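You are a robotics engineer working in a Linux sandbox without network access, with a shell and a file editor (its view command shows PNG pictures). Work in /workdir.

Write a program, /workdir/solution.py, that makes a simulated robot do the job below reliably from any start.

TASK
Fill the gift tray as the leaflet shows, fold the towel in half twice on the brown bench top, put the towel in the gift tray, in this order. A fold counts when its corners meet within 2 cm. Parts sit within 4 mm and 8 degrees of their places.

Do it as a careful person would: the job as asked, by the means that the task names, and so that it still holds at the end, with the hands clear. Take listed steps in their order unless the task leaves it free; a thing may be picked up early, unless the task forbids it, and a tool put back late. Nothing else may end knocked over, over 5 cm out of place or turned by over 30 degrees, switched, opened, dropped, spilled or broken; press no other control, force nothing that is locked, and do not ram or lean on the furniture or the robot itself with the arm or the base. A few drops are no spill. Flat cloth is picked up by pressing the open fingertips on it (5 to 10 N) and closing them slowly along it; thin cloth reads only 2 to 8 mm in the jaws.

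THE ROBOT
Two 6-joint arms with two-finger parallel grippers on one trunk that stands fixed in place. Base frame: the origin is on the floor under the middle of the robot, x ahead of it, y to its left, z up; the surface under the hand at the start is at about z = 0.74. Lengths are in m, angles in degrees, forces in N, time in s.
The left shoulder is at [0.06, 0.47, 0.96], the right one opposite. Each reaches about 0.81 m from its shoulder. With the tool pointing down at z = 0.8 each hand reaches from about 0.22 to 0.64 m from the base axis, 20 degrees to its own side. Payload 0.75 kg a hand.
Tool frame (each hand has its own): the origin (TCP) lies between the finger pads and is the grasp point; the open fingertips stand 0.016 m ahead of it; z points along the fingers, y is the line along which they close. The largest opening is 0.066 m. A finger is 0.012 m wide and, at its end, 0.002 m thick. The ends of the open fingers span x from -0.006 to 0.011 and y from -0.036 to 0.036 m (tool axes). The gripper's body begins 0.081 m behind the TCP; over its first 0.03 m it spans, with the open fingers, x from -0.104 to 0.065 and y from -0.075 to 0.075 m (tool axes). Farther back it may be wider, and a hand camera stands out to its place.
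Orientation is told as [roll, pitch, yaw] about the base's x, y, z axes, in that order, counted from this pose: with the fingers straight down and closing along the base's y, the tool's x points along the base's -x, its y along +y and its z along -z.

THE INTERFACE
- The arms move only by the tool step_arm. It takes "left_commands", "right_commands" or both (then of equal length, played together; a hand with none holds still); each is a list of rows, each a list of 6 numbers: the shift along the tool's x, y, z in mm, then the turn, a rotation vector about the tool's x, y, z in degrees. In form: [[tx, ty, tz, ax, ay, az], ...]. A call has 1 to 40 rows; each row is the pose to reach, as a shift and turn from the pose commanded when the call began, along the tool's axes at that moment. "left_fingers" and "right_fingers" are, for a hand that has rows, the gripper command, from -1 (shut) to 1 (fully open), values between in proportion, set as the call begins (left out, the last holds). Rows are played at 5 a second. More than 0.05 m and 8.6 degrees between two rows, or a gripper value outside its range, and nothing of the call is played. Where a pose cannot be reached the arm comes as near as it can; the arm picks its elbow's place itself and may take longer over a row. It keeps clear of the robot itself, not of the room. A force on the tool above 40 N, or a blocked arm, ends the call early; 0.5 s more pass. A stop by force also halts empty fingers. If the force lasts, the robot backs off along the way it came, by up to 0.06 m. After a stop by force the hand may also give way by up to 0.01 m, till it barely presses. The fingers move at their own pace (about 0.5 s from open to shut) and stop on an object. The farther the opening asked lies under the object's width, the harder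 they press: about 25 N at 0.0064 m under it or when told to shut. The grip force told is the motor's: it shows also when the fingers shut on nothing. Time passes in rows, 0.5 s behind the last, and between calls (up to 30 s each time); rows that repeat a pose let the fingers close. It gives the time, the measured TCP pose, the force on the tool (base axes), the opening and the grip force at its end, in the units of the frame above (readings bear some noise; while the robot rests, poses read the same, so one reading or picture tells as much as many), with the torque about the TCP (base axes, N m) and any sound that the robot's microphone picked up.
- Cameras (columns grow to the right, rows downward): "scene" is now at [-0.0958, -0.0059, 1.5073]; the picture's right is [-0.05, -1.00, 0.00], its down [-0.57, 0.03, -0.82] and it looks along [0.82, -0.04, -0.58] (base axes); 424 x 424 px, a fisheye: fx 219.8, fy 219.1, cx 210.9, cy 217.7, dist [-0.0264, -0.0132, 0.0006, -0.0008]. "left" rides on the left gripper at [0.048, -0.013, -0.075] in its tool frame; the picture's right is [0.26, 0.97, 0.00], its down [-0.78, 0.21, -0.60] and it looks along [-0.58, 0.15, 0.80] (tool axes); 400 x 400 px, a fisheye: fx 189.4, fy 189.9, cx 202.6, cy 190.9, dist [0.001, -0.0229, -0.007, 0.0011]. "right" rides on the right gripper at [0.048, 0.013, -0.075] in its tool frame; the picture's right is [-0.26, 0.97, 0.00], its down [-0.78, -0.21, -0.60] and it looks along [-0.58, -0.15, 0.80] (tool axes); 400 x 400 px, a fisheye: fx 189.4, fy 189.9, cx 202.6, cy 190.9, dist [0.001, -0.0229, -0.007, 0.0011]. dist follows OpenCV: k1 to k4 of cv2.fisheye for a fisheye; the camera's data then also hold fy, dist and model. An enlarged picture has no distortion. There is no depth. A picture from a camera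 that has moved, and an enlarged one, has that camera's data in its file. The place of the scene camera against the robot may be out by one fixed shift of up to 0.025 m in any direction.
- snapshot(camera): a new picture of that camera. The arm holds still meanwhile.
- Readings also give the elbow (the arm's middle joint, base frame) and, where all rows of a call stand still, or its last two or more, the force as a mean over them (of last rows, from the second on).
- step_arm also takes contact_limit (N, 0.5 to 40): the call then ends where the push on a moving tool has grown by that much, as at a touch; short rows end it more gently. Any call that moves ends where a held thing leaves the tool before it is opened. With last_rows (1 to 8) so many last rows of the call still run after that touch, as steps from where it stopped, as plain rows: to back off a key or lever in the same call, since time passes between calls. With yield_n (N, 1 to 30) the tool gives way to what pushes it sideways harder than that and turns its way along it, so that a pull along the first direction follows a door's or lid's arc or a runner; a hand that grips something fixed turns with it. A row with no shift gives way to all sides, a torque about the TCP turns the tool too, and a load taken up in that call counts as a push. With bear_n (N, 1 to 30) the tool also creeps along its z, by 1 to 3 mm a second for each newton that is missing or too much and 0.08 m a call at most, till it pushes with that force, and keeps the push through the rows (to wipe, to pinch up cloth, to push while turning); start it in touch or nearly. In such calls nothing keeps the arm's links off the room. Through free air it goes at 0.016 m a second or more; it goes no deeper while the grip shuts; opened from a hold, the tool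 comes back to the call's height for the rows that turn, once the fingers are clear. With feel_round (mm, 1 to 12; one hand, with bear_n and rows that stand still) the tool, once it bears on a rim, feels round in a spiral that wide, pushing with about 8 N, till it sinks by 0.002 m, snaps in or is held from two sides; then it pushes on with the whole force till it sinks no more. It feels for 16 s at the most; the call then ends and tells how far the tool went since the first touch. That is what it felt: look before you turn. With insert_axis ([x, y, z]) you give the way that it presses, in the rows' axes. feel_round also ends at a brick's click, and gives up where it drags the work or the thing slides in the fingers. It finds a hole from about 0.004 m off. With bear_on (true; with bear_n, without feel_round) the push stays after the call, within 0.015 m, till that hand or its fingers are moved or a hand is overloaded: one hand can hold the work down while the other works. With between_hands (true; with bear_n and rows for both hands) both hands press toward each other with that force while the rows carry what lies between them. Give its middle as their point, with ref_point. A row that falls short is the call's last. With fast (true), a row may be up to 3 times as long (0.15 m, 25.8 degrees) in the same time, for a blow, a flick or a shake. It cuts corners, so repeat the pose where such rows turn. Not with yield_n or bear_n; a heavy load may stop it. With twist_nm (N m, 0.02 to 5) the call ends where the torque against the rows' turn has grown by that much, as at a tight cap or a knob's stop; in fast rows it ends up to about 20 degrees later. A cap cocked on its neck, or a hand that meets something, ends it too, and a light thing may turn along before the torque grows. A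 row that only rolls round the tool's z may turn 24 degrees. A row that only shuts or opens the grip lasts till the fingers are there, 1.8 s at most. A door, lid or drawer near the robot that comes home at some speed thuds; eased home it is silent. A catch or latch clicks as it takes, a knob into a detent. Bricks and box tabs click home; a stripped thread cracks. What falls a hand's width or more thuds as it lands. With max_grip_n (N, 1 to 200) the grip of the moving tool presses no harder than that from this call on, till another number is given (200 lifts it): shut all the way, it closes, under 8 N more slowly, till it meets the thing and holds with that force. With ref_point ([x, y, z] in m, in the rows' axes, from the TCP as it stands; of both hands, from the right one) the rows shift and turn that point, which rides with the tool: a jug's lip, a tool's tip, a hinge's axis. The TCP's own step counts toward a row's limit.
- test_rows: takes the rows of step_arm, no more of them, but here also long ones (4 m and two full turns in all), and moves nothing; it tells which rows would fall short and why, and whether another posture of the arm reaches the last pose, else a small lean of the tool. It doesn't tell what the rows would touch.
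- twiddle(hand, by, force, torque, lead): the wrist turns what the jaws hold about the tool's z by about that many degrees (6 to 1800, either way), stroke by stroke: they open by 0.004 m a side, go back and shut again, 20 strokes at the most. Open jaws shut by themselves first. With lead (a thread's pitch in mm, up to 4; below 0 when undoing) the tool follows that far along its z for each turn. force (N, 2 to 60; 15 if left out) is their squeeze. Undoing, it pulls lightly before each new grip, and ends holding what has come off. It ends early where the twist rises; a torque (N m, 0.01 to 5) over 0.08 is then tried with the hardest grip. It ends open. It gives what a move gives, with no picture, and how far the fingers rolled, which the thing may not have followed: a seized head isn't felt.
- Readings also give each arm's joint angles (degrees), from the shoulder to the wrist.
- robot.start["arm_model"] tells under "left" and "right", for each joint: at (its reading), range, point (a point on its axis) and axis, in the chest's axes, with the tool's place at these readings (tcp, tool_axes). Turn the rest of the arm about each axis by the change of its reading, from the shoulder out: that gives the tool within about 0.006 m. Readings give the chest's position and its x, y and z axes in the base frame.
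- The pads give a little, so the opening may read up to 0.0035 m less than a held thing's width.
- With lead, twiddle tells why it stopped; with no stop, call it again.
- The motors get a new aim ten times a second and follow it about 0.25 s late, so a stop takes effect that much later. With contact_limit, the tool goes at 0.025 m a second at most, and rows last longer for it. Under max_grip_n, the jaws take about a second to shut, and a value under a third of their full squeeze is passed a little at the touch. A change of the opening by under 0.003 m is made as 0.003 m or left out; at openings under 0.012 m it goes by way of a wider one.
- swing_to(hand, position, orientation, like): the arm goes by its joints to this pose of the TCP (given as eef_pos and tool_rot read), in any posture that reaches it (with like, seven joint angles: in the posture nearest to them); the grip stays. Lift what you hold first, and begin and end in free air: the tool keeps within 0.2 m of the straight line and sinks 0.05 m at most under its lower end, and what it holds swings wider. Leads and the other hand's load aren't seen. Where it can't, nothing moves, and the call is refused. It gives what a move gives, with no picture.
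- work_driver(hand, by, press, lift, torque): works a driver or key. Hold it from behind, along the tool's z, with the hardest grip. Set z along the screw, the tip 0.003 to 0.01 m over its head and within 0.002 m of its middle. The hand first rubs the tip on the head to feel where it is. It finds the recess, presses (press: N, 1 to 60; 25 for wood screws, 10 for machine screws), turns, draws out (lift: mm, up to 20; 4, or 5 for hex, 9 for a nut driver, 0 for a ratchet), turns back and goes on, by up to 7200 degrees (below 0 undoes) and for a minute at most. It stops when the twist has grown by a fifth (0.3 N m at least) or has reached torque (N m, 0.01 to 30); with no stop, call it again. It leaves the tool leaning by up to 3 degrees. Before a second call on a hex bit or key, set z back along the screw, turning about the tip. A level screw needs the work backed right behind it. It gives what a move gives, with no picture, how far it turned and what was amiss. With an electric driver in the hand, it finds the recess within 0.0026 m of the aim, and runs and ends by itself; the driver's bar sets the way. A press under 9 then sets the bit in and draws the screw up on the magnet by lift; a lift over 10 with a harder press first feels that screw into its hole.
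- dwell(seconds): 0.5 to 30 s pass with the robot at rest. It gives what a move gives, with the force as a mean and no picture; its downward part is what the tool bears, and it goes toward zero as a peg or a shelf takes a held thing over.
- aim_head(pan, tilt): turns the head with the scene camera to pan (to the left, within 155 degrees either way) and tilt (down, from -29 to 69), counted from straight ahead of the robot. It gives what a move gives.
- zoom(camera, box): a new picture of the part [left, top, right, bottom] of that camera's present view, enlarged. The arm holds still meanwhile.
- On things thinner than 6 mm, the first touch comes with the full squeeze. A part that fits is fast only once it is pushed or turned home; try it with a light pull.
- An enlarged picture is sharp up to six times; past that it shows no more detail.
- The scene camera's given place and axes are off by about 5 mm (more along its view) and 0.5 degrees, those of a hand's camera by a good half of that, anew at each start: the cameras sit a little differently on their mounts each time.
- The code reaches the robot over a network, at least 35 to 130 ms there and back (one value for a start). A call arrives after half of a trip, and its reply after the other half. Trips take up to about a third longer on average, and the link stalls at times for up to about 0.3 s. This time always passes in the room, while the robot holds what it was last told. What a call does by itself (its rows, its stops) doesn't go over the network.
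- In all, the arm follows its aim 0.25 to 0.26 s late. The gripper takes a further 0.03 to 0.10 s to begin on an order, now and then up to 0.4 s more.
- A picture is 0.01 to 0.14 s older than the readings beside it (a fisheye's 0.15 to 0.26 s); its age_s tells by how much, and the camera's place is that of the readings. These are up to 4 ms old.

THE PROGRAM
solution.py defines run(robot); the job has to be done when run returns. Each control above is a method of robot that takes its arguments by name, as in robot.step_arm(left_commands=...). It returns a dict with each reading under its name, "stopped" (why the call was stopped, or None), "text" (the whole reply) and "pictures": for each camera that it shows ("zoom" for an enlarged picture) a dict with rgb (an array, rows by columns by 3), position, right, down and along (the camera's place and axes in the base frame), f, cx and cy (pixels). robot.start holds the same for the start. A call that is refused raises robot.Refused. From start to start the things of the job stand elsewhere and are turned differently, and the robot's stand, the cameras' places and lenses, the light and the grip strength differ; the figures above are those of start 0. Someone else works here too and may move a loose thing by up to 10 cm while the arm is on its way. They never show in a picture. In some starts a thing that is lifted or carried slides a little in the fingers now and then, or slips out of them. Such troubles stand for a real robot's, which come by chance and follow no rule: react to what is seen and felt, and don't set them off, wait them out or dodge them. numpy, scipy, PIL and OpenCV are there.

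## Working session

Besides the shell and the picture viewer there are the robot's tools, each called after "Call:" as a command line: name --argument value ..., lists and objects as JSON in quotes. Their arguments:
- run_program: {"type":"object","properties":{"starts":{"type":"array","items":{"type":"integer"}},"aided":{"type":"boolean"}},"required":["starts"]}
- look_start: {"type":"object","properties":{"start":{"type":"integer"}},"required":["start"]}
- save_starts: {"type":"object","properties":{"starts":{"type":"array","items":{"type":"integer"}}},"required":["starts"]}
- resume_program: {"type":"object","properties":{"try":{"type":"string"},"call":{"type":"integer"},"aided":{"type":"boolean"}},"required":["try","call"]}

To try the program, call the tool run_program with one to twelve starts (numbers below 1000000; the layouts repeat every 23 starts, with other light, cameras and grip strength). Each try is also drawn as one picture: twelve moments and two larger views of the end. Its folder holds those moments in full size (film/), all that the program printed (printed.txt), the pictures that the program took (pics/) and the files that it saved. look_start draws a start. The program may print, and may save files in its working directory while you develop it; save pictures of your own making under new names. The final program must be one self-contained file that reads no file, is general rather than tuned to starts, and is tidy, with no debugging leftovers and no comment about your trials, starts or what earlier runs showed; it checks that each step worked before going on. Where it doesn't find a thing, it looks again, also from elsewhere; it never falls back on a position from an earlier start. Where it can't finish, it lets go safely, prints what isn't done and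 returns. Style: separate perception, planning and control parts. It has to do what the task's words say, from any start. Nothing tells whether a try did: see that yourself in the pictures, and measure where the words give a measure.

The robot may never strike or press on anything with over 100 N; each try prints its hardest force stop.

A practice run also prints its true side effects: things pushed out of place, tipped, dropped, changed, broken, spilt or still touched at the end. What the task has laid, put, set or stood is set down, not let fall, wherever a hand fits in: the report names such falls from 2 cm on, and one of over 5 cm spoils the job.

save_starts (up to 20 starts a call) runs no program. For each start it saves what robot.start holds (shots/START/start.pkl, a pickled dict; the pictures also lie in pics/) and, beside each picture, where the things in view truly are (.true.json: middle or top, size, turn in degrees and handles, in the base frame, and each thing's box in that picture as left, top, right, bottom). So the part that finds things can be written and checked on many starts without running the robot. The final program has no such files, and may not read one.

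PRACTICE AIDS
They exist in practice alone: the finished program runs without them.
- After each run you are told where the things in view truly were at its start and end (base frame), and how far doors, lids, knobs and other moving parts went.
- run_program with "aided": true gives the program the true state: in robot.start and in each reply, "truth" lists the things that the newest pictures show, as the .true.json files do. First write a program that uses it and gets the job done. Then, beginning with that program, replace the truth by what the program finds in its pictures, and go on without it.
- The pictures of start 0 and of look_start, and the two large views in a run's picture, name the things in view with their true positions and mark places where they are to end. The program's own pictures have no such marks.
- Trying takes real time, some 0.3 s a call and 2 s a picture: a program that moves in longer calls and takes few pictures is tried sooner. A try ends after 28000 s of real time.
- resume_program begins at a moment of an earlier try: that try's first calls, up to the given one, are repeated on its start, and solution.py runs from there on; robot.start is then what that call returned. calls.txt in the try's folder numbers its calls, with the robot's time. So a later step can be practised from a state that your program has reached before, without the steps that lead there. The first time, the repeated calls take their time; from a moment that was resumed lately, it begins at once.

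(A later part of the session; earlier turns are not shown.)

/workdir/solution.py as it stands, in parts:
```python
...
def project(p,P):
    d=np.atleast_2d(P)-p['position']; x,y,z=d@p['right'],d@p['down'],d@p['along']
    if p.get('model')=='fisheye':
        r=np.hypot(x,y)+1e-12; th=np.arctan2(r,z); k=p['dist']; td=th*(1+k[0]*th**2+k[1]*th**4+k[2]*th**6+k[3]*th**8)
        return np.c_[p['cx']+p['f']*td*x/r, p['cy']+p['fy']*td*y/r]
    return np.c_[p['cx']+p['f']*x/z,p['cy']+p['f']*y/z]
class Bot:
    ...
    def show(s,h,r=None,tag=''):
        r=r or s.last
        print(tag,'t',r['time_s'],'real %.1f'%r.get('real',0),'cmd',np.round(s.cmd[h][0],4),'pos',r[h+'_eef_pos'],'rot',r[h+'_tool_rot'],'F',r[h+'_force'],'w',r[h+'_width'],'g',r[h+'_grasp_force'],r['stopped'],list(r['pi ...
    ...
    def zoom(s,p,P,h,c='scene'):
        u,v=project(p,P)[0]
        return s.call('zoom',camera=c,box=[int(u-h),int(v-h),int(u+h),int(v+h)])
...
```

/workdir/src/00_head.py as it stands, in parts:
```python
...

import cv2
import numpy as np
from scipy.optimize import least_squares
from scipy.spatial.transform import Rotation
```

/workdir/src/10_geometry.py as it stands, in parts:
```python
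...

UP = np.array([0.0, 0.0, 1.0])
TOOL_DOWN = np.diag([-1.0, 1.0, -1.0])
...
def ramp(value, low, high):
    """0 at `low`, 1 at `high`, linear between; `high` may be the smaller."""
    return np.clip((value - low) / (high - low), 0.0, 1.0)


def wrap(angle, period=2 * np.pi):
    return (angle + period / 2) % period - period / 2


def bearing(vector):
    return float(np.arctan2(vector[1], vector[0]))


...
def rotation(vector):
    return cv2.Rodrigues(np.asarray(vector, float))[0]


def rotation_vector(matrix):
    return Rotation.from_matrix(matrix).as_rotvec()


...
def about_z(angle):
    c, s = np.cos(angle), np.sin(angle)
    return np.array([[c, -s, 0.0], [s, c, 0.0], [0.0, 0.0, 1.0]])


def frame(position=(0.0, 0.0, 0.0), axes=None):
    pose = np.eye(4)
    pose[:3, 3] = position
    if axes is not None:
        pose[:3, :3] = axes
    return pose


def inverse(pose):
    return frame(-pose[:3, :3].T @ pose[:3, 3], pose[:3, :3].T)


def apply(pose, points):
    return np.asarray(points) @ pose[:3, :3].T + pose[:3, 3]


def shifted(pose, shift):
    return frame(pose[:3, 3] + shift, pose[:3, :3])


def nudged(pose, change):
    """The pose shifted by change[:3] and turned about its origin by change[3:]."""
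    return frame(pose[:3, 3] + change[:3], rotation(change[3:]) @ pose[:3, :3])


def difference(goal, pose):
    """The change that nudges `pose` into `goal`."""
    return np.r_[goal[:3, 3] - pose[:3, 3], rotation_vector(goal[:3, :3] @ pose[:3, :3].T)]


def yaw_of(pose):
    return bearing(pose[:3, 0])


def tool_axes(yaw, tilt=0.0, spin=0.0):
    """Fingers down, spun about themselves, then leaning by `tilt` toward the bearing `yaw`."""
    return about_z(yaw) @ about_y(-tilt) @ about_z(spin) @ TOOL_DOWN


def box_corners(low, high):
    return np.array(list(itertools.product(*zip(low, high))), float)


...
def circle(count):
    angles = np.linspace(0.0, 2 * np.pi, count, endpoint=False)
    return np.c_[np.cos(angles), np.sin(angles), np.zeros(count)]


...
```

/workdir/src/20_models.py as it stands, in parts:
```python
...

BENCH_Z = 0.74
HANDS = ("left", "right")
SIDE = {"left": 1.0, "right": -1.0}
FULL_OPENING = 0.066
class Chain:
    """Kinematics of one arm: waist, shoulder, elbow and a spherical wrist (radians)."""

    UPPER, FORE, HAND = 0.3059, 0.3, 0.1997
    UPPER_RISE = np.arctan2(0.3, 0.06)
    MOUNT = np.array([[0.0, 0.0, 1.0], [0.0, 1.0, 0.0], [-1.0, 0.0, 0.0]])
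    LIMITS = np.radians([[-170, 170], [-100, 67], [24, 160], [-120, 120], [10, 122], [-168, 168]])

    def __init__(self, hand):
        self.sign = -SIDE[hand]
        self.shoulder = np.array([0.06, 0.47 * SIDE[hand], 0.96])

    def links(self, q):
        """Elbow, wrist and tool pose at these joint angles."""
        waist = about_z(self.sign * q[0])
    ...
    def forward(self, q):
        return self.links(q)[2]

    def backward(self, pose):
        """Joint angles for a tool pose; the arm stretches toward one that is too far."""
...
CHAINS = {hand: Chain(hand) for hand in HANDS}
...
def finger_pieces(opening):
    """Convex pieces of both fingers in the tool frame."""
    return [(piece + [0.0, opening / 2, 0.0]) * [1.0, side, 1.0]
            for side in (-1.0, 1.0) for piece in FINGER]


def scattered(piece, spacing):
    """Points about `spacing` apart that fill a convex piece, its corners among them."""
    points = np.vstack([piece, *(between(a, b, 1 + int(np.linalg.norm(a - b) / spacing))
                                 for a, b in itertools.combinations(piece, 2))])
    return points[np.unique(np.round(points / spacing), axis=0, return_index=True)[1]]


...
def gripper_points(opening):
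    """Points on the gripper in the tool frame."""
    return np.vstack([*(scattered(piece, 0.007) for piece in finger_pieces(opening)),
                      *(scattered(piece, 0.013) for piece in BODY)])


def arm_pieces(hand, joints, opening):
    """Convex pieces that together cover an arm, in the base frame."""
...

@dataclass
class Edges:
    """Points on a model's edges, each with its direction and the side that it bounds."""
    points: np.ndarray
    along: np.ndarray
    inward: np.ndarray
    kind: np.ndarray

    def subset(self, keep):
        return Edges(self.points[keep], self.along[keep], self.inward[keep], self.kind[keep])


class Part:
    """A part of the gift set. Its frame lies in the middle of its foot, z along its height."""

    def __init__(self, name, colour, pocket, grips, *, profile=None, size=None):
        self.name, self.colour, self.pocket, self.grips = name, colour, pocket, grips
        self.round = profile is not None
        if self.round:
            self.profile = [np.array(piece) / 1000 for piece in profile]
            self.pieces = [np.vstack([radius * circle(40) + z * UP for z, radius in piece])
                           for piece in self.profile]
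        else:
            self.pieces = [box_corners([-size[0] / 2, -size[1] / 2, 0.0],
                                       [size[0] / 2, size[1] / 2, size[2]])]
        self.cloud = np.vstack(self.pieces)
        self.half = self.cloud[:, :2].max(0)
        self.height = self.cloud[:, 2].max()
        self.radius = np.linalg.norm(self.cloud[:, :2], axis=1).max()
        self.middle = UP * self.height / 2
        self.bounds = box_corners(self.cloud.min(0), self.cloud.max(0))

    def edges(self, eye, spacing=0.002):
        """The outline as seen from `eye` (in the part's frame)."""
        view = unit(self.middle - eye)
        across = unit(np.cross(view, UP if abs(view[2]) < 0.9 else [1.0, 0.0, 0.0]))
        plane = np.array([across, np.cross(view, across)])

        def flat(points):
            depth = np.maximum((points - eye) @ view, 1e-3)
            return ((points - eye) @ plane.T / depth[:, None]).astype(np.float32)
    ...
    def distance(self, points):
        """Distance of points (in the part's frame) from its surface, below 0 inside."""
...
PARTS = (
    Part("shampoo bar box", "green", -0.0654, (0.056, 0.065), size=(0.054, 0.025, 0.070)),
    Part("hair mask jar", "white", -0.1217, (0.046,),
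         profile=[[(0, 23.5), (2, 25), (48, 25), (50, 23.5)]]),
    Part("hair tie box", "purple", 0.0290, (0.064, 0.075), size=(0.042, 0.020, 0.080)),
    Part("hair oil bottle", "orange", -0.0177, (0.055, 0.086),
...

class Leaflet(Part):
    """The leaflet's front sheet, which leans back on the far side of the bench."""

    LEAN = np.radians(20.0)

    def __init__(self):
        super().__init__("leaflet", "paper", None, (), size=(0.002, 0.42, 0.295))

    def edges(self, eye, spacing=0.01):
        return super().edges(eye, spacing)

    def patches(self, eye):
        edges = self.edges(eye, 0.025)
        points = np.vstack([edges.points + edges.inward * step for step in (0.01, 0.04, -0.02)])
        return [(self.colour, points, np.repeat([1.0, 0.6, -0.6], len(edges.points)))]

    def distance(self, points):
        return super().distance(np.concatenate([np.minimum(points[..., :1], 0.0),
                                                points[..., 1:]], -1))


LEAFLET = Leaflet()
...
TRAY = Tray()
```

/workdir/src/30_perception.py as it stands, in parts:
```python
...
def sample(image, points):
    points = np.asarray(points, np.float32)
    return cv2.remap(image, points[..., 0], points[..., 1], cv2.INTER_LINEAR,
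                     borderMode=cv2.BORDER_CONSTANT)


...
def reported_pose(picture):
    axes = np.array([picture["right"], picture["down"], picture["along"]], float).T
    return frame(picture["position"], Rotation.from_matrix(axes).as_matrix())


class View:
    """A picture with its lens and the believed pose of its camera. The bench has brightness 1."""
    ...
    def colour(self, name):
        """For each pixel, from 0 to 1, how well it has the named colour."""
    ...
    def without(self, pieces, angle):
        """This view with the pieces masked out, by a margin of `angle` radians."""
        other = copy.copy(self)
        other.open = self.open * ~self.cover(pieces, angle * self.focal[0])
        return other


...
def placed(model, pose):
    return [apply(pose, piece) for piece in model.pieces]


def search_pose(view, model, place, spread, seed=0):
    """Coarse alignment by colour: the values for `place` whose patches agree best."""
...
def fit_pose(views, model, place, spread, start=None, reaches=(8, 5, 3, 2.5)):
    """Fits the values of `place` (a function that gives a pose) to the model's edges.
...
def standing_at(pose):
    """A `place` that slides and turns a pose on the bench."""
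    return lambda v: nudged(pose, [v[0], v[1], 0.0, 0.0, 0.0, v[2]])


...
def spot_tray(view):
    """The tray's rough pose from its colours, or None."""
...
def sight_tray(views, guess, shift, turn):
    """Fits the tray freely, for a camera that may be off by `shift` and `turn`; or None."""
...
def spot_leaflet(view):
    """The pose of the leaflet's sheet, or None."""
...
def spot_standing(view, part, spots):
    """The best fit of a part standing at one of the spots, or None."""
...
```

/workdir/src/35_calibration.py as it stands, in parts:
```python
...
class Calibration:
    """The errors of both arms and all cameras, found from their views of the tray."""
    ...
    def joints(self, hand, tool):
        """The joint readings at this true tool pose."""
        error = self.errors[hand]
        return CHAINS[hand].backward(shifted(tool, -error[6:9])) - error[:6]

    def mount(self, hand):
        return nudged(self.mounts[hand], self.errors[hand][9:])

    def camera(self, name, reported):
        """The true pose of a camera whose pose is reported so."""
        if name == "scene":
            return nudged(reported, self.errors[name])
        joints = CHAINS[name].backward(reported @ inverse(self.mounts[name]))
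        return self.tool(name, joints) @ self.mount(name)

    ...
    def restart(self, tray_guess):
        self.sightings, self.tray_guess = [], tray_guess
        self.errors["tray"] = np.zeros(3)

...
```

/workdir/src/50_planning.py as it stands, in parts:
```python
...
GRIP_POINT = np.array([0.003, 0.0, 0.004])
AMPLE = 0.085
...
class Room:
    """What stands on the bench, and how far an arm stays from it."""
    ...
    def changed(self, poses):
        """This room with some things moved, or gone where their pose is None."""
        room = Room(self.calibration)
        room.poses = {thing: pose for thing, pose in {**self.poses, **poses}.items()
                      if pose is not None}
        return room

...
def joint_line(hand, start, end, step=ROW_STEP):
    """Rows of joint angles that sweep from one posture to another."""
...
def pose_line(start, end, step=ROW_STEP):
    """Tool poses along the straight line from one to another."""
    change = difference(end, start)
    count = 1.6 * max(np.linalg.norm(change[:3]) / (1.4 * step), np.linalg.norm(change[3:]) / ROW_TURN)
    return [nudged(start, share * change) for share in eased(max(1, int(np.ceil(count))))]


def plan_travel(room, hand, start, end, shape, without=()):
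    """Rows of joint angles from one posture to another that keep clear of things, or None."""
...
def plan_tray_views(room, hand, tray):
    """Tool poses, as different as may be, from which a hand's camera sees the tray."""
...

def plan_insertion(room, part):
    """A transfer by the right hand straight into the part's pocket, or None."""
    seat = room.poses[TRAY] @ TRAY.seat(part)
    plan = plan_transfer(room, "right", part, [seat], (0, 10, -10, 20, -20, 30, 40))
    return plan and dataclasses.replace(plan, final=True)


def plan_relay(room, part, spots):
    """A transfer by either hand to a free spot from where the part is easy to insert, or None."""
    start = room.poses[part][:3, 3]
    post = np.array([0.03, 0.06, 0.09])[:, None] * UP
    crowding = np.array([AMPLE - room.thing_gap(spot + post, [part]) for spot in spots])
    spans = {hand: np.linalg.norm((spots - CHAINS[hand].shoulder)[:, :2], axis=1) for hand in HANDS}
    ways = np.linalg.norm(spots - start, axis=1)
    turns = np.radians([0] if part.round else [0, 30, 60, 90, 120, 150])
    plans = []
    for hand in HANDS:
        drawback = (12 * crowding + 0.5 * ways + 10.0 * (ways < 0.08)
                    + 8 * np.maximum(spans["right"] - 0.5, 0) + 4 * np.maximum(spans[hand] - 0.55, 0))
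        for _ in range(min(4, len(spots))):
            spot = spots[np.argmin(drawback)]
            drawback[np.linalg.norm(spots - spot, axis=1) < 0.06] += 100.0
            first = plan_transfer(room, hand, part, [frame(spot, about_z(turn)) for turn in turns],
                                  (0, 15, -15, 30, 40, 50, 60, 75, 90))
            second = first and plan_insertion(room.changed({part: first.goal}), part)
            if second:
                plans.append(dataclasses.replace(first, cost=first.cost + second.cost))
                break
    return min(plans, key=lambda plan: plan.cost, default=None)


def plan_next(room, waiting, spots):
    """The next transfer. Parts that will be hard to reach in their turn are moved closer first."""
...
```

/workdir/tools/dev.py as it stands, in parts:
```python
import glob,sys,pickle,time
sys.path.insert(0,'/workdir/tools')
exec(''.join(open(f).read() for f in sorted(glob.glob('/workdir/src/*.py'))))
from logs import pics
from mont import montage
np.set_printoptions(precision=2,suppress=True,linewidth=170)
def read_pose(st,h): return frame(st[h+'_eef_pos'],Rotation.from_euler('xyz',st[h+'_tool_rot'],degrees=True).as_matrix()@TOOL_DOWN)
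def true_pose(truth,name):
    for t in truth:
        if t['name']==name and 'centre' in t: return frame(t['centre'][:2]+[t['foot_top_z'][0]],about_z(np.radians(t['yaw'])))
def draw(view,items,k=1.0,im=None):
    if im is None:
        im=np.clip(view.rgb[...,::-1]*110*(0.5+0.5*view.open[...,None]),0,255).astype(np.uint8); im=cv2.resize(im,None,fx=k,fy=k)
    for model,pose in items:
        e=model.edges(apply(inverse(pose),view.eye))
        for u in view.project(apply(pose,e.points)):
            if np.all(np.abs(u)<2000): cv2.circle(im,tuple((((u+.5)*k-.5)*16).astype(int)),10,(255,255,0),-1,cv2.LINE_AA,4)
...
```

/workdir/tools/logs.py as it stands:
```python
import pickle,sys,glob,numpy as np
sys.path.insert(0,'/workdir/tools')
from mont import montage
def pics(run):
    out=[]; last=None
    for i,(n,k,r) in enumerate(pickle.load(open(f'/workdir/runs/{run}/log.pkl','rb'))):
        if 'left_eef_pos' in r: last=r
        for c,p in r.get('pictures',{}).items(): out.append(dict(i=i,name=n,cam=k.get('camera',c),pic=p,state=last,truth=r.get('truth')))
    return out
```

```bash
cd /workdir && python3 - <<'E'
s=open('/workdir/src/20_models.py').read()
s=s.replace('-0.1217, (0.046,)','-0.1217, (0.049,)').replace('[24, 160]','[22, 160]')
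open('/workdir/src/20_models.py','w').write(s)
s=open('/workdir/src/50_planning.py').read()
a=s.index('@dataclass\nclass Transfer'); b=s.index('def plan_insertion')
s=s[:a]+'''@dataclass
class Transfer:
    """One way to carry a part. `grip` is the tool's pose in its frame as the jaws close."""
    part: Part
    hand: str
    grip: np.ndarray
    goal: np.ndarray
    cost: float
    final: bool = False


# The jaws' play on each side and the least gap from other things, when taking and when releasing.
TAKING, RELEASING = (0.010, 0.006), (0.0035, 0.003)
RELEASE_HEIGHT = 0.002


def squared(part, grip):
    """The grip once the closing jaws have turned a box to face them."""
    skew = 0.0 if part.round else wrap(bearing(grip[:3, 1]), np.pi / 2)
    return frame(axes=about_z(-skew)) @ grip


def grip_width(part, grip):
    between_jaws = part.cloud[part.cloud[:, 2] > grip[2, 3] - 0.018]
    return float(np.ptp(between_jaws @ grip[:3, 1]))


def open_for(part, grip, play):
    return round(min(FULL_OPENING, grip_width(part, grip) + 2 * play), 3)


def hover_height(part, pose, tool):
    """How far over a grasp the fingertips are well above the part."""
    return max(0.04, apply(pose, part.cloud)[:, 2].max() + 0.035 - tool[2, 3])


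def grasp_cost(room, hand, part, pose, grip, purpose):
    """The cost of lowering the hand to this grip on the part at `pose`; inf if it cannot."""
    play, least_gap = purpose
    tool = pose @ grip
    column = [shifted(tool, share * hover_height(part, pose, tool) * UP) for share in (0, 0.5, 1)]
    postures = [room.calibration.joints(hand, each) for each in column[::2]]
    reach = min(map(CHAINS[hand].margin, postures))
    if reach < np.radians(3.0):
        return np.inf
    shape = gripper_points(open_for(part, grip, play))
    if part.distance(apply(grip, shape)).min() < 0.002:
        return np.inf
    gap = AMPLE
    for each in column:
        gap = min(gap, room.gap(apply(each, shape), [part]))
        if gap < least_gap:
            return np.inf
    return (0.2 * (2 * least_gap / min(gap, 0.02)) ** 2 + 0.5 * ramp(reach, 0.35, 0.05)
            + 0.05 * postures[0][5] ** 2 + 0.1 * postures[0][3] ** 2)


def plan_transfer(room, hand, part, goals, tilts, skews=(0,)):
    """The cheapest way for a hand to take the part and stand it at one of the goals, or None."""
    pose = room.poses[part]
    yaws = np.radians(np.arange(0, 360, 15) if part.round else
                      np.add.outer([0, 90, 180, 270], skews).ravel())
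    best = None
    for tilt, height in itertools.product(np.radians(tilts), part.grips):
        cost = 1.5 * tilt ** 2 + 0.25 * (height > part.grips[0])
        if best is not None and cost + 0.1 > best.cost:
            continue
        grips = [frame(height * UP, tool_axes(yaw, tilt)) @ frame(-GRIP_POINT) for yaw in yaws]
        takes = [(grasp_cost(room, hand, part, pose, grip, TAKING)
                  + 12 * max(0.0, grip_width(part, grip) - 2 * part.half.min())
                  + 4 * np.linalg.norm(difference(squared(part, grip), grip)[3:]), grip)
                 for grip in grips if grip_width(part, grip) < FULL_OPENING - 0.01]
        takes = sorted((take for take in takes if take[0] < np.inf), key=lambda take: take[0])
        for take_cost, grip in takes[:1 if part.round else 4]:
            for goal, turn in itertools.product(goals, yaws if part.round else (0.0, np.pi)):
                goal = goal @ frame(axes=about_z(turn))
                total = cost + take_cost + grasp_cost(
                    room, hand, part, shifted(goal, RELEASE_HEIGHT * UP), squared(part, grip),
                    RELEASING)
                if total < (np.inf if best is None else best.cost):
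                    best = Transfer(part, hand, grip, goal, total)
    return best


'''+s[b:]
s=s.replace("(0, 15, -15, 30, 40, 50, 60, 75, 90))","(0, 15, -15, 30, 40, 50, 60, 75, 90), (0, 12, -12, 24, -24))")
s=s.replace('''            second = first and plan_insertion(room.changed({part: first.goal}), part)
''','''            if first is None:
                continue
            second = plan_insertion(room.changed({part: first.goal}), part)
''')
open('/workdir/src/50_planning.py','w').write(s)
E
python3 tools/plans.py $(seq 0 11) > /tmp/p1 & python3 tools/plans.py $(seq 12 22) > /tmp/p2; wait; cat /tmp/p1 /tmp/p2
```

```text
0 >Lgre15/0.8/25 >Lpin40/1.5/40 gre20/0.4/25 whi20/1.1/50 pur10/0.9/42 ora10/0.4/21 bla20/0.6/24 pin10/0.2/40 7.9
1 >Lpur15/0.7/20 >Lora30/1.1/32 >Lwhi30/1.7/50 >Rbla50/2.9/24 >Lpin30/1.8/40 gre20/1.0/25 whi0/0.4/50 pur0/0.6/20 ora10/0.2/32 bla20/0.7/24 pin30/0.9/40 14.5
2 gre0/0.2/25 whi10/0.4/50 pur30/1.3/20 ora10/0.6/32 bla30/1.2/24 pin0/0.1/40 3.5
3 >Lpin40/1.7/40 gre20/1.0/25 whi0/0.3/50 pur0/0.2/20 ora10/0.4/32 bla30/1.1/24 pin10/0.3/40 5.8
4 >Rbla15/0.5/24 >Rpin15/0.8/40 gre30/1.8/54 whi0/0.3/50 pur30/1.2/20 ora20/0.8/32 bla0/0.1/24 pin10/0.4/40 10.9
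5 >Rbla30/1.2/24 >Rgre40/2.8/36 gre0/0.2/25 whi0/0.3/50 pur10/0.4/20 ora10/0.3/32 bla10/0.1/24 pin20/0.3/40 7.2
6 gre0/0.3/25 whi10/0.5/50 pur20/0.7/20 ora0/0.1/32 bla40/1.9/23 pin30/1.2/40 2.4
7 gre30/2.0/54 whi10/0.4/50 pur0/0.4/20 ora10/0.4/32 bla30/1.3/24 pin20/0.7/40 3.8
8 gre0/0.2/25 whi0/0.3/50 pur0/0.2/20 ora0/0.1/32 bla0/0.1/24 pin20/0.4/40 2.5
9 gre40/2.7/54 whi0/0.4/50 pur0/0.2/20 ora0/0.1/32 bla0/0.1/24 pin30/1.0/40 2.0
10 >Lgre30/1.2/25 gre0/0.2/25 whi0/0.3/50 pur10/0.6/20 ora0/0.2/32 bla20/0.6/24 pin30/0.9/40 5.6
11 >Lpur30/2.6/28 >Lora50/2.4/21 >Lbla30/1.1/24 gre20/1.5/54 whi10/0.7/50 pur10/0.4/20 ora0/0.4/32 bla10/0.2/24 pin20/0.4/40 8.8
12 >Lgre0/0.3/25 gre0/0.2/25 whi0/0.3/50 pur20/0.7/42 ora40/1.8/21 bla20/0.3/24 pin40/1.5/40 4.5
13 >Lbla30/1.4/24 >Lpin40/2.4/26 gre30/1.5/54 whi20/1.0/50 pur20/0.7/20 ora10/0.5/32 bla20/0.7/24 pin30/1.2/26 11.3
14 gre20/1.0/54 whi0/0.4/50 pur0/0.2/20 ora0/0.2/32 bla20/0.9/24 pin0/0.1/40 3.5
15 gre30/1.0/25 whi0/0.3/50 pur0/0.1/20 ora20/0.4/32 bla10/0.1/24 pin30/0.8/40 3.8
16 >Lgre40/3.7/45 gre0/0.2/25 whi10/0.7/50 pur10/0.3/20 ora0/0.1/32 bla30/1.1/24 pin10/0.2/40 3.5
17 >Rbla15/0.5/24 >Rgre40/1.7/25 gre0/0.2/25 whi10/0.3/50 pur30/1.6/42 ora0/0.2/32 bla0/0.2/24 pin10/0.2/40 6.8
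18 gre0/0.4/25 whi0/0.3/50 pur20/1.1/42 ora20/0.8/21 bla10/0.2/24 pin10/0.1/40 3.7
19 >Lora40/1.6/21 gre10/0.3/25 whi10/0.4/50 pur20/0.7/20 ora0/0.1/32 bla40/2.0/23 pin20/0.7/40 3.3
20 >Lpur15/1.2/20 gre10/0.4/25 whi30/1.8/50 pur10/0.5/20 ora20/0.9/32 bla20/0.8/24 pin0/0.1/40 4.5
21 >Lgre40/2.2/54 >Lwhi15/1.5/50 >Lbla40/2.0/23 gre10/1.3/54 whi20/1.3/50 pur10/0.3/20 ora10/0.2/32 bla0/0.1/24 pin10/0.3/40 5.5
22 >Lpin40/1.6/26 gre0/0.2/25 whi0/0.3/50 pur10/1.2/42 ora30/1.1/21 bla10/0.2/24 pin10/0.2/40 4.9
```

```bash
cd /workdir && cat > src/60_control.py <<'E'


# ======================================================================================
# Control: soft arms with friction
# ======================================================================================

class Setback(Exception):
    """A step did not work out."""


def read_pose(readings, hand):
    turn = Rotation.from_euler("xyz", readings[f"{hand}_tool_rot"], degrees=True)
    return frame(readings[f"{hand}_eef_pos"], turn.as_matrix() @ TOOL_DOWN)


class Arms:
    """Moves the arms. Their commands run ahead by what gravity and friction will take back."""

    SLACK = np.radians([0.14, 0.52, 0.43, 0.19, 0.22, 0.19])
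    CALL_ROWS, LONGEST_STEP, WIDEST_TURN = 40, 0.047, np.radians(8.2)

    def __init__(self, robot, calibration):
        self.robot, self.calibration = robot, calibration
        self.readings = robot.start
        self.lead = {hand: np.zeros(6) for hand in HANDS}
        self.command = {}
        for hand in HANDS:
            self.anchor(hand)

    def joints(self, hand):
        return CHAINS[hand].backward(read_pose(self.readings, hand))

    def tool(self, hand):
        return self.calibration.tool(hand, self.joints(hand))

    def opening(self, hand):
        return self.readings[f"{hand}_width"]

    @staticmethod
    def sag(hand, joints):
        _, wrist, tool = CHAINS[hand].links(joints)
        lever = np.linalg.norm((0.6 * wrist + 0.4 * tool[:3, 3] - CHAINS[hand].shoulder)[:2])
        return np.radians([0.0, 0.1 + 1.7 * lever, 0.55, 0.0, 0.0, 0.0])

    def anchor(self, hand):
        """Infers the command from where the arm has come to rest in free air."""
        joints = self.joints(hand)
        self.command[hand] = joints - self.sag(hand, joints) + self.lead[hand]

    def _aims(self, hand, path):
        aims, before = [], self.joints(hand)
        for joints in path:
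            self.lead[hand] = np.clip(self.lead[hand] + 15 * (joints - before),
                                      -self.SLACK, self.SLACK)
            aims.append(joints - self.sag(hand, joints) + self.lead[hand])
            before = joints
        return aims

    def _in_short_steps(self, aims):
        """The aims of each hand, with more put between where a step is too long."""
        ways = {hand: np.array([self.command[hand], *aims[hand]]) for hand in aims}
        steps = np.array([[difference(b, a) for a, b in itertools.pairwise(
            map(CHAINS[hand].forward, way))] for hand, way in ways.items()])
        counts = np.ceil(np.maximum(np.linalg.norm(steps[..., :3], axis=2) / self.LONGEST_STEP,
                                    np.linalg.norm(steps[..., 3:], axis=2) / self.WIDEST_TURN)
                         .max(0) + 1e-9).astype(int)
        return {hand: [a + (b - a) * share / count
                       for (a, b), count in zip(itertools.pairwise(way), counts)
                       for share in range(1, count + 1)] for hand, way in ways.items()}

    def _play(self, aims, openings, **options):
        aims = self._in_short_steps(aims)
        for hand, opening in openings.items():
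            options[f"{hand}_fingers"] = float(np.clip(2 * opening / FULL_OPENING - 1, -1, 1))
        for at in range(0, len(next(iter(aims.values()))), self.CALL_ROWS):
            for hand, way in aims.items():
                origin = inverse(CHAINS[hand].forward(self.command[hand]))
                rows = [origin @ CHAINS[hand].forward(aim) for aim in way[at:at + self.CALL_ROWS]]
                options[f"{hand}_commands"] = [
                    np.r_[1000 * row[:3, 3], np.degrees(rotation_vector(row[:3, :3]))].tolist()
                    for row in rows]
                self.command[hand] = way[at + len(rows) - 1]
            try:
                self.readings = self.robot.step_arm(**options)
                trouble = self.readings["stopped"]
            except self.robot.Refused as refusal:
                trouble = str(refusal)
            if trouble:
                for hand in aims:
                    self.anchor(hand)
                raise Setback(f"the arm stopped: {trouble}")

    def follow(self, paths, openings=None, touching=False):
        """Takes each hand along its rows of joint angles, at the same time."""
        length = 1 + max(map(len, paths.values()))
        self._play({hand: self._aims(hand, [*path, *path[-1:] * (length - len(path))])
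                    for hand, path in paths.items()}, openings or {})
        if not touching:
            for hand in paths:
                self.anchor(hand)

    def trace(self, paths, openings=None, touching=False):
        """Takes each hand along its rows of tool poses, at the same time."""
        self.follow({hand: [self.calibration.joints(hand, pose) for pose in path]
                     for hand, path in paths.items()}, openings, touching)

    def line(self, hand, pose, step=ROW_STEP, touching=False):
        self.trace({hand: pose_line(self.tool(hand), pose, step)}, touching=touching)

    def miss(self, hand, pose):
        """How far the tool is from a pose, a turn counting by its effect 5 cm away."""
        return float(np.linalg.norm(difference(pose, self.tool(hand)) * np.repeat([1.0, 0.05], 3)))

    def settle(self, hand, pose, tolerance=0.0008):
        """Brings the tool to a pose nearby, with the joints' friction taken up for going down."""
        goal = self.calibration.joints(hand, pose)
        down = self.calibration.joints(hand, shifted(pose, -0.01 * UP)) - goal
        way = np.sign(down) * (np.abs(down) > 0.2 * self.SLACK)
        for _ in range(3):
            if self.miss(hand, pose) < tolerance and np.all(way * self.lead[hand] >= 0):
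                break
            before = goal - 0.7 * way * self.SLACK
            self.follow({hand: [*joint_line(hand, self.joints(hand), before, 0.01), before, goal]})

    def grip(self, openings, rows=3, **options):
        """Sets the openings of the hands while the arms stand still."""
        self._play({hand: [self.command[hand]] * rows for hand in openings}, openings, **options)
E
cat > src/65_looking.py <<'E'


# ======================================================================================
# Control: using the cameras
# ======================================================================================

class Eyes:
    """Takes pictures and keeps the room up to date with what they show."""

    def __init__(self, robot, arms, room):
        self.robot, self.arms, self.room = robot, arms, room
        self.calibration = room.calibration
        self.lenses, self.balances = dict(robot.start["pictures"]), {}

    def _view(self, camera, picture):
        view = View(picture, self.calibration.camera(camera, reported_pose(picture)),
                    self.balances.get(camera))
        pieces = []
        for hand in HANDS:
            joints, opening = self.arms.joints(hand), self.arms.opening(hand)
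            tool = self.calibration.tool(hand, joints)
            if camera == hand:
                pieces += [apply(tool, piece) for piece in finger_pieces(opening)]
            elif camera == "scene":
                pieces += arm_pieces(hand, CHAINS[hand].backward(tool), opening)
        return view.without(pieces, 0.008 if camera == "scene" else 0.025)

    def glance(self, camera):
        """The camera's whole view, with the robot masked out."""
        picture = self.lenses[camera] = self.robot.snapshot(camera=camera)["pictures"][camera]
        view = self._view(camera, picture)
        self.balances.setdefault(camera, view.balance)
        return view

    def close_up(self, camera, points):
        """An enlarged view that holds these points."""
        pose = (self.calibration.camera(camera, reported_pose(self.lenses[camera]))
                if camera == "scene" else self.arms.tool(camera) @ self.calibration.mount(camera))
        wide = View(self.lenses[camera], pose)
        at = wide.project(points)
        half = np.clip(np.ptp(at, axis=0).max() / 2 + 3, wide.size[0] / 12, wide.size[0] / 3.5)
        middle = np.clip((at.min(0) + at.max(0)) / 2, half, wide.size - half - 1)
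        box = np.round(np.r_[middle - half, middle + half]).astype(int).tolist()
        return self._view(camera, self.robot.zoom(camera=camera, box=box)["pictures"]["zoom"])

    def past_parts(self, view, target=None, beyond=None):
        """The view without the parts, or without those that may hide the point `beyond`."""
        limit = np.inf if beyond is None else np.linalg.norm((beyond - view.eye)[:2])
        return view.without([piece for part in PARTS if part is not target and part in self.room.poses
                             and np.linalg.norm((self.room.poses[part][:3, 3] - view.eye)[:2]) < limit
                             for piece in placed(part, self.room.poses[part])], 0.004)

    def around(self, thing, margin):
        """Points that bound a thing and a margin round it."""
        corners = apply(self.room.poses[thing], thing.bounds)
        return np.vstack([corners + margin * way for way in circle(4)])

    def bench_spots(self, spacing):
        """Spots on the bench, outside the tray and in front of the leaflet."""
        spots = np.array(list(itertools.product(np.arange(0.2, 0.86, spacing),
                                                np.arange(-0.68, 0.55, spacing), [BENCH_Z])))
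        keep = np.any(np.abs(apply(inverse(self.room.poses[TRAY]), spots)[:, :2])
                      > TRAY.HALF + 0.005, axis=1)
        if LEAFLET in self.room.poses:
            keep &= LEAFLET.distance(apply(inverse(self.room.poses[LEAFLET]), spots)) > 0.008
        return spots[keep]

    def free_spots(self):
        """Spots where the scene camera sees bare bench all round."""
        view, spots = self.glance("scene"), self.bench_spots(0.02)
        ring = np.vstack([radius * circle(12) for radius in (0.02, 0.04, 0.055)])
        bare = sample(view.colour("brown") * view.open, view.project(spots[:, None] + ring))
        return spots[(bare.min(1) > 0.15) & (spots[:, 1] > -0.5)]

    def find_tray(self):
        """Looks for the tray with the scene camera. Returns the close view and its free fit."""
        for _ in range(3):
            guess = spot_tray(self.past_parts(self.glance("scene")))
            if guess is not None:
                self.room.poses[TRAY] = guess
                view = self.past_parts(self.close_up("scene", self.around(TRAY, 0.02)))
                fit = sight_tray([view], guess, 0.015, 0.015)
                if fit is not None:
                    self.room.poses[TRAY] = fit_pose([view], TRAY, standing_at(levelled(fit.pose)),
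                                                     [0.01, 0.01, 0.03]).pose
                    return view, fit
        raise Setback("the gift tray is not to be seen")

    def follow_tray(self, view):
        """The tray's pose as a view shows it near its known place, or None."""
        known = self.room.poses[TRAY]
        fit = fit_pose([self.past_parts(view)], TRAY, lambda v: nudged(known, v),
                       [0.006, 0.006, 0.002, 0.005, 0.005, 0.02], reaches=(8, 5, 3, 2.5, 2.5))
        note("tray", fit.matched, fit.expected, 1000 * fit.values)
        if fit.support < 0.62 or fit.matched < 50:
            return None
        self.room.poses[TRAY] = levelled(fit.pose)
        return fit.pose

    def find_parts(self, view, parts, spots):
        """Looks for parts that stand at any of the spots. Returns those that it does not find."""
        for part in parts:
            self.room.poses.pop(part, None)
        missing, seen = list(parts), view
        while missing:
            fits = {part: fit for part in missing if (fit := spot_standing(seen, part, spots))}
            if not fits:
                break
            best = max(fit.support for fit in fits.values())
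            for part, fit in fits.items():
                if fit.support >= min(best, 0.7):
                    note("found", part.name, fit.matched, fit.expected, fit.pose[:2, 3] * 1000)
                    self.room.poses[part] = fit.pose
                    missing.remove(part)
            seen = self.past_parts(view)
        return missing

    def follow_part(self, view, part):
        """The pose of a part that stands near its known place, or None."""
        known = self.room.poses[part]
        view = self.past_parts(view, part, known[:3, 3])
        fit = fit_pose([view], part, standing_at(known), [0.006, 0.006, 1e-6 if part.round else 0.1],
                       reaches=(12, 8, 5, 3, 2.5, 2.5))
        note("follow", part.name, fit.matched, fit.expected, 1000 * fit.values)
        if fit.support < 0.5 or fit.matched < 25:
            return None
        self.room.poses[part] = fit.pose
        return fit.pose

    def held_pose(self, views, hand, part, expected):
        """The pose of a held part in the tool's frame, or None."""
        tool = views[0].pose @ inverse(self.calibration.mount(hand))
        spread = [0.003, 0.0015, 0.003, 0.02, 0.08, 1e-6 if part.round else 0.04]

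        def place(v):
            return tool @ frame(v[:3], rotation(v[3:])) @ expected

        fit = fit_pose(views, part, place, spread, reaches=(8, 5, 3, 2.5, 2.5))
        if fit.support < 0.6:
            wide = np.multiply(spread, [2, 1, 3, 1, 2.5, 3])
            fit = max(fit, fit_pose(views, part, place, wide, search_pose(views[0], part, place, wide),
                                    (12, 8, 5, 3, 2.5, 2.5)), key=lambda each: each.matched)
        note("held", part.name, fit.matched, fit.expected, 1000 * fit.values)
        return inverse(tool) @ fit.pose if fit.support > 0.4 and fit.matched > 25 else None

    def is_seated(self, view, part):
        """Whether the view shows the part in its pocket; None if too little of it is in sight."""
        seat = self.room.poses[TRAY] @ TRAY.seat(part)
        fit = fit_pose([self.past_parts(view, part, seat[:3, 3])], UpperPart(part),
                       lambda v: nudged(seat, v), [0.002, 0.002, 0.003, 0.03, 0.03, 0.03])
        note("seated", part.name, fit.matched, fit.expected, 1000 * fit.values)
        if fit.expected < 25:
            return None
        return fit.support > 0.45 and fit.values[2] < 0.007
E
cat > src/70_filling.py <<'E'


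# ======================================================================================
# The job: surveying the bench and filling the tray
# ======================================================================================

class Workplace:
    """The robot at its bench: finds its bearings and moves its arms about safely."""

    HEAD = {"pan": 0.0, "tilt": 50.0}

    def __init__(self, robot):
        self.robot = robot
        self.calibration = Calibration({
            hand: inverse(read_pose(robot.start, hand)) @ reported_pose(robot.start["pictures"][hand])
            for hand in HANDS})
        self.room = Room(self.calibration)
        self.arms = Arms(robot, self.calibration)
        self.eyes = Eyes(robot, self.arms, self.room)

    def route(self, hand, pose, opening=None, load=None):
        """Rows to a tool pose. `load` is a part and its pose in the tool's frame."""
        shape = gripper_points(round(max(opening or 0.0, self.arms.opening(hand)), 3))
        if load:
            shape = np.vstack([shape, scattered(apply(load[1], load[0].cloud[::5]), 0.012)])
        rows = plan_travel(self.room, hand, self.arms.joints(hand),
                           self.calibration.joints(hand, pose), shape, load[:1] if load else ())
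        if rows is None:
            raise Setback(f"there is no clear way for the {hand} hand")
        return rows

    def travel(self, hand, pose, opening=None, load=None):
        self.arms.follow({hand: self.route(hand, pose, opening, load)},
                         {} if opening is None else {hand: opening})

    def park(self, *hands):
        """Takes the hands out of the scene camera's way."""
        paths = {hand: self.route(hand, PARKED[hand]) for hand in hands
                 if self.arms.miss(hand, PARKED[hand]) > 0.03}
        if paths:
            self.arms.follow(paths)

    def survey(self):
        """Finds the tray, the leaflet and the parts, and calibrates the arms on the tray."""
        self.park(*HANDS)
        self.robot.aim_head(**self.HEAD)
        for _ in range(3):
            view, fit = self.eyes.find_tray()
            self.calibration.restart(self.room.poses[TRAY])
            self.calibration.add("scene", view, fit)
            self.find_things(PARTS)
            counts = [self.show_tray_to(hand) for hand in ("right", "left")]
            self.eyes.find_tray()
            moved = difference(self.room.poses[TRAY], self.calibration.tray)
            note("survey", counts, moved * 1000)
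            if counts[0] >= 3 and counts[1] >= 2 and np.linalg.norm(moved[[0, 1, 5]] * [1, 1, 0.2]) < 0.005:
                self.find_things(PARTS)
                return
        raise Setback("the cameras do not agree on where the gift tray is")

    def show_tray_to(self, hand):
        """Calibrates an arm by views of the tray. Returns how many of them were of use."""
        count = 0
        self.room.poses[TRAY] = self.calibration.tray
        for pose in plan_tray_views(self.room, hand, self.calibration.tray):
            self.travel(hand, pose, FULL_OPENING)
            view = self.eyes.past_parts(self.eyes.glance(hand))
            fit = sight_tray([view], self.calibration.tray, 0.012, 0.03 if count else 0.06)
            note("sight", hand, fit and (fit.matched, fit.expected, fit.values * 1000))
            if fit is not None:
                self.calibration.add(hand, view, fit)
                count += 1
        self.park(hand)
        return count

    def find_things(self, parts):
        """Finds the leaflet and these parts with the scene camera. Returns the parts not found."""
        leaflet = spot_leaflet(self.eyes.glance("scene"))
        if leaflet is not None:
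            self.room.poses[LEAFLET] = leaflet
        spots = self.eyes.bench_spots(0.004)
        for x, y in ((0.48, -0.06), (0.42, 0.25), (0.40, -0.42), (0.65, 0.0)):
            if parts:
                middle = np.array([x, y, BENCH_Z])
                view = self.eyes.close_up("scene", middle + box_corners([-0.24, -0.23, 0], [0.24, 0.23, 0.08]))
                parts = self.eyes.find_parts(view, parts,
                                             spots[np.abs(spots - middle).max(1) < 0.28])
        return parts


class Filling:
    """Puts the parts in their pockets, in the leaflet's order."""

    def __init__(self, place):
        self.place, self.room, self.arms, self.eyes = place, place.room, place.arms, place.eyes
        self.waiting = list(PARTS)
        self.held = None

    def run(self):
        setbacks = 0
        while self.waiting:
            try:
                plan = plan_next(self.room, self.waiting, self.eyes.free_spots())
                if plan is None:
                    raise Setback(f"the {self.waiting[0].name} is out of reach")
                note("PLAN", plan.part.name, plan.hand, plan.final, plan.cost, np.degrees(np.arccos(-plan.grip[2, 2])))
                self.place.park(*(hand for hand in HANDS if hand != plan.hand))
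                self.take(plan)
                if plan.final:
                    self.insert(plan)
                    self.waiting.remove(plan.part)
                else:
                    self.stand(plan)
            except Setback as setback:
                print(f"Setback: {setback}.")
                setbacks += 1
                raise

    def take(self, plan):
        part, hand = plan.part, plan.hand
        known = self.room.poses[part]
        rise = hover_height(part, known, known @ plan.grip) * UP
        self.place.travel(hand, shifted(known @ plan.grip, rise),
                          open_for(part, plan.grip, TAKING[0]))
        pose = self.eyes.follow_part(self.eyes.glance(hand), part)
        if pose is None:
            raise Setback(f"the {part.name} is not where it was")
        check(part, pose)
        tool = pose @ plan.grip
        self.arms.settle(hand, shifted(tool, rise), 0.002)
        self.arms.line(hand, tool, 0.015)
        note("at grasp", 1000 * difference(tool, self.arms.tool(hand)))
        if self.arms.miss(hand, tool) > 0.002:
            self.arms.settle(hand, tool, 0.002)
        self.arms.grip({hand: 0.0}, 5)
        grip = squared(part, plan.grip)
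        note("width", self.arms.opening(hand), grip_width(part, grip))
        if abs(self.arms.opening(hand) - grip_width(part, grip)) > 0.008:
            raise Setback(f"the jaws missed the {part.name}")
        self.held = inverse(grip)
        del self.room.poses[part]
        self.arms.line(hand, shifted(tool, rise), 0.015)

    def measure_held(self, view, plan):
        held = self.eyes.held_pose([view], plan.hand, plan.part, self.held)
        if held is None:
            raise Setback(f"the {plan.part.name} is not to be seen in the hand")
        self.held = held

    def stand(self, plan):
        part, hand = plan.part, plan.hand
        self.place.travel(hand, shifted(plan.goal, 0.03 * UP) @ inverse(self.held),
                          load=(part, self.held))
        self.measure_held(self.eyes.glance(hand), plan)
        self.arms.settle(hand, shifted(plan.goal, 0.012 * UP) @ inverse(self.held), 0.002)
        self.arms.line(hand, shifted(plan.goal, -0.0005 * UP) @ inverse(self.held), 0.005, True)
        self.release(plan, plan.goal, TAKING[0] / 2)
        if self.eyes.follow_part(self.eyes.glance(hand), part) is None:
            raise Setback(f"the {part.name} does not stand where it was put")
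        check(part, self.room.poses[part])

    def release(self, plan, pose, play):
        part, hand, tool = plan.part, plan.hand, self.arms.tool(plan.hand)
        self.arms.grip({hand: min(FULL_OPENING, self.arms.opening(hand) + 2 * play + 0.002)}, 4)
        self.held, self.room.poses[part] = None, pose
        self.arms.line(hand, shifted(tool, hover_height(part, pose, tool) * UP), 0.012)

    def insert(self, plan):
        part, hand = plan.part, plan.hand
        pocket = inverse(self.room.poses[TRAY]) @ plan.goal
        depth = TRAY.POCKET_TOP - TRAY.FLOOR

        def tool_at(tray, height):
            return shifted(tray @ pocket, height * UP) @ inverse(self.held)

        def look():
            view = self.eyes.glance(hand)
            self.measure_held(view, plan)
            part_pose = self.arms.tool(hand) @ self.held
            check(part, part_pose)
            tray = self.eyes.follow_tray(view.without(placed(part, part_pose), 0.02))
            if tray is None:
                raise Setback("the gift tray is not where it was")
            return tray

        self.place.travel(hand, tool_at(self.room.poses[TRAY], 0.06), load=(part, self.held))
        tray = look()
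        self.arms.settle(hand, tool_at(tray, 0.055), 0.003)
        self.arms.line(hand, tool_at(tray, depth + 0.007), 0.01)
        for _ in range(4):
            self.arms.settle(hand, tool_at(tray, depth + 0.006))
            tray = look()
            offset = difference(tray @ pocket, self.arms.tool(hand) @ self.held)
            note("offset", offset * 1000)
            check_seat(part)
            if np.linalg.norm(offset[:2]) < 0.001:
                break
        self.arms.line(hand, tool_at(tray, depth - 0.008), 0.004, True)
        short = difference(self.arms.tool(hand), tool_at(tray, depth - 0.008))
        note("short", short * 1000, self.arms.readings[hand + "_force"])
        if short[2] > 0.005:
            raise Setback(f"the {part.name} met the rim of its pocket")
        self.arms.line(hand, tool_at(tray, 0.001), 0.005, True)
        note("short", difference(self.arms.tool(hand), tool_at(tray, 0.001)) * 1000, self.arms.readings[hand + "_force"])
        check_seat(part)
        self.release(plan, self.room.poses[TRAY] @ pocket, RELEASING[0])
        if self.eyes.is_seated(self.eyes.glance(hand), part) is False:
            raise Setback(f"the {part.name} does not sit in its pocket")
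        check_seat(part)
E
cat > src/90_run.py <<'E'


def run(robot):
    place = Workplace(robot)
    place.survey()
    check_all(place)
    Filling(place).run()
    place.park(*HANDS)
    place.eyes.glance("scene")
E
cat > src/99_dev.py <<'E'


# ---- development only ----
import pickle, traceback, time, zlib
np.set_printoptions(precision=1, suppress=True, linewidth=170)
DEV = {"log": [], "t": 0.0, "truth": {}}


def note(*a):
    print("[%d %.0fs]" % (len(DEV["log"]) - 1, DEV["t"]), *[round(float(x), 4) if isinstance(x, (float, np.floating)) else x for x in a])


def true_of(thing):
    t = DEV["truth"].get(getattr(thing, "name", "gift tray"))
    if t is None:
        return None
    return frame(np.array(t["centre"]) - thing.middle, about_z(np.radians(t["yaw"]))), t.get("tilt")


def check(thing, pose):
    t = true_of(thing)
    if t:
        note("   truth-est", getattr(thing, "name", "tray"), (apply(t[0], thing.middle) - apply(pose, thing.middle)) * 1000,
             "" if getattr(thing, "round", False) else round(np.degrees(wrap(yaw_of(t[0]) - yaw_of(pose), np.pi)), 1), "tilt", t[1])


def check_seat(part):
    t, tr = true_of(part), true_of(TRAY)
    if t and tr:
        d = inverse(tr[0] @ TRAY.seat(part)) @ t[0]
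        note("   true in seat", part.name, d[:3, 3] * 1000, "" if part.round else round(np.degrees(wrap(yaw_of(d), np.pi)), 1), "tilt", t[1])


def check_all(place):
    for k, v in place.calibration.errors.items():
        note("calib", k, np.r_[np.degrees(v[:6]), v[6:12] * 1000, np.degrees(v[12:])] if len(v) > 6 else v * 1000)
    for thing, pose in place.room.poses.items():
        if thing is not LEAFLET:
            check(thing, pose)


class Logged:
    def __init__(self, robot):
        self.robot, self.start, self.Refused = robot, robot.start, robot.Refused
        self.keep("start", {}, robot.start)

    def keep(self, name, kw, r):
        DEV["t"] = r.get("time_s", DEV["t"])
        for t in r.get("truth") or []:
            if "centre" in t:
                DEV["truth"][t["name"]] = t
        r = dict(r)
        r["pictures"] = {c: {**p, "rgb": cv2.imencode(".png", np.asarray(p["rgb"]))[1]} for c, p in r.get("pictures", {}).items()}
        if DEV.get("place"):
            r["errors"] = {k: v.copy() for k, v in DEV["place"].calibration.errors.items()}
            r["room"] = {getattr(k, "name", "tray"): v.copy() for k, v in DEV["place"].room.poses.items()}
        DEV["log"].append((name, kw, r))

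    def __getattr__(self, name):
        def call(**kw):
            r = getattr(self.robot, name)(**kw)
            self.keep(name, copy.deepcopy(kw), r)
            return r
        return call


_init = Workplace.__init__


def _logged_init(self, robot):
    _init(self, robot)
    DEV["place"] = self


Workplace.__init__ = _logged_init
_run = run


def run(robot):
    t0 = time.time()
    try:
        _run(Logged(robot))
    except Exception:
        print(traceback.format_exc()[-1500:])
    finally:
        note("real", time.time() - t0, "cpu", time.process_time())
        pickle.dump(DEV["log"], open("log.pkl", "wb"))
E
python3 - <<'E'
s=open('/workdir/src/10_geometry.py').read()
s=s.replace('''def tool_axes(''','''def levelled(pose):
    """The pose set upright on the bench."""
    return frame([pose[0, 3], pose[1, 3], BENCH_Z], about_z(yaw_of(pose)))


def tool_axes(''').replace('UP = np.array','BENCH_Z = 0.74\nUP = np.array')
open('/workdir/src/10_geometry.py','w').write(s)
s=open('/workdir/src/20_models.py').read()
s=s.replace('BENCH_Z = 0.74\n','')
s=s.replace('''class Leaflet(Part):''','''class UpperPart:
    """What stands out of the tray of a part in its pocket."""

    def __init__(self, part):
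        self.part, self.contrast = part, part.contrast

    def edges(self, eye):
        edges = self.part.edges(eye)
        return edges.subset(edges.points[:, 2] > 0.038)


class Leaflet(Part):''')
open('/workdir/src/20_models.py','w').write(s)
s=open('/workdir/tools/logs.py').read()
s=s.replace("pic=p,","pic=unpack(p),errors=r.get('errors'),room=r.get('room'),").replace("def pics","import cv2\ndef unpack(p): return p if p['rgb'].ndim==3 else {**p,'rgb':cv2.imdecode(p['rgb'],1)}\ndef pics")
open('/workdir/tools/logs.py','w').write(s)
E
cat > build.sh <<'E'
cd /workdir && cat src/*.py "$@" > solution.py && python3 -c "import solution" && wc -l solution.py
E
sh build.sh
```

```text
1780 solution.py
```

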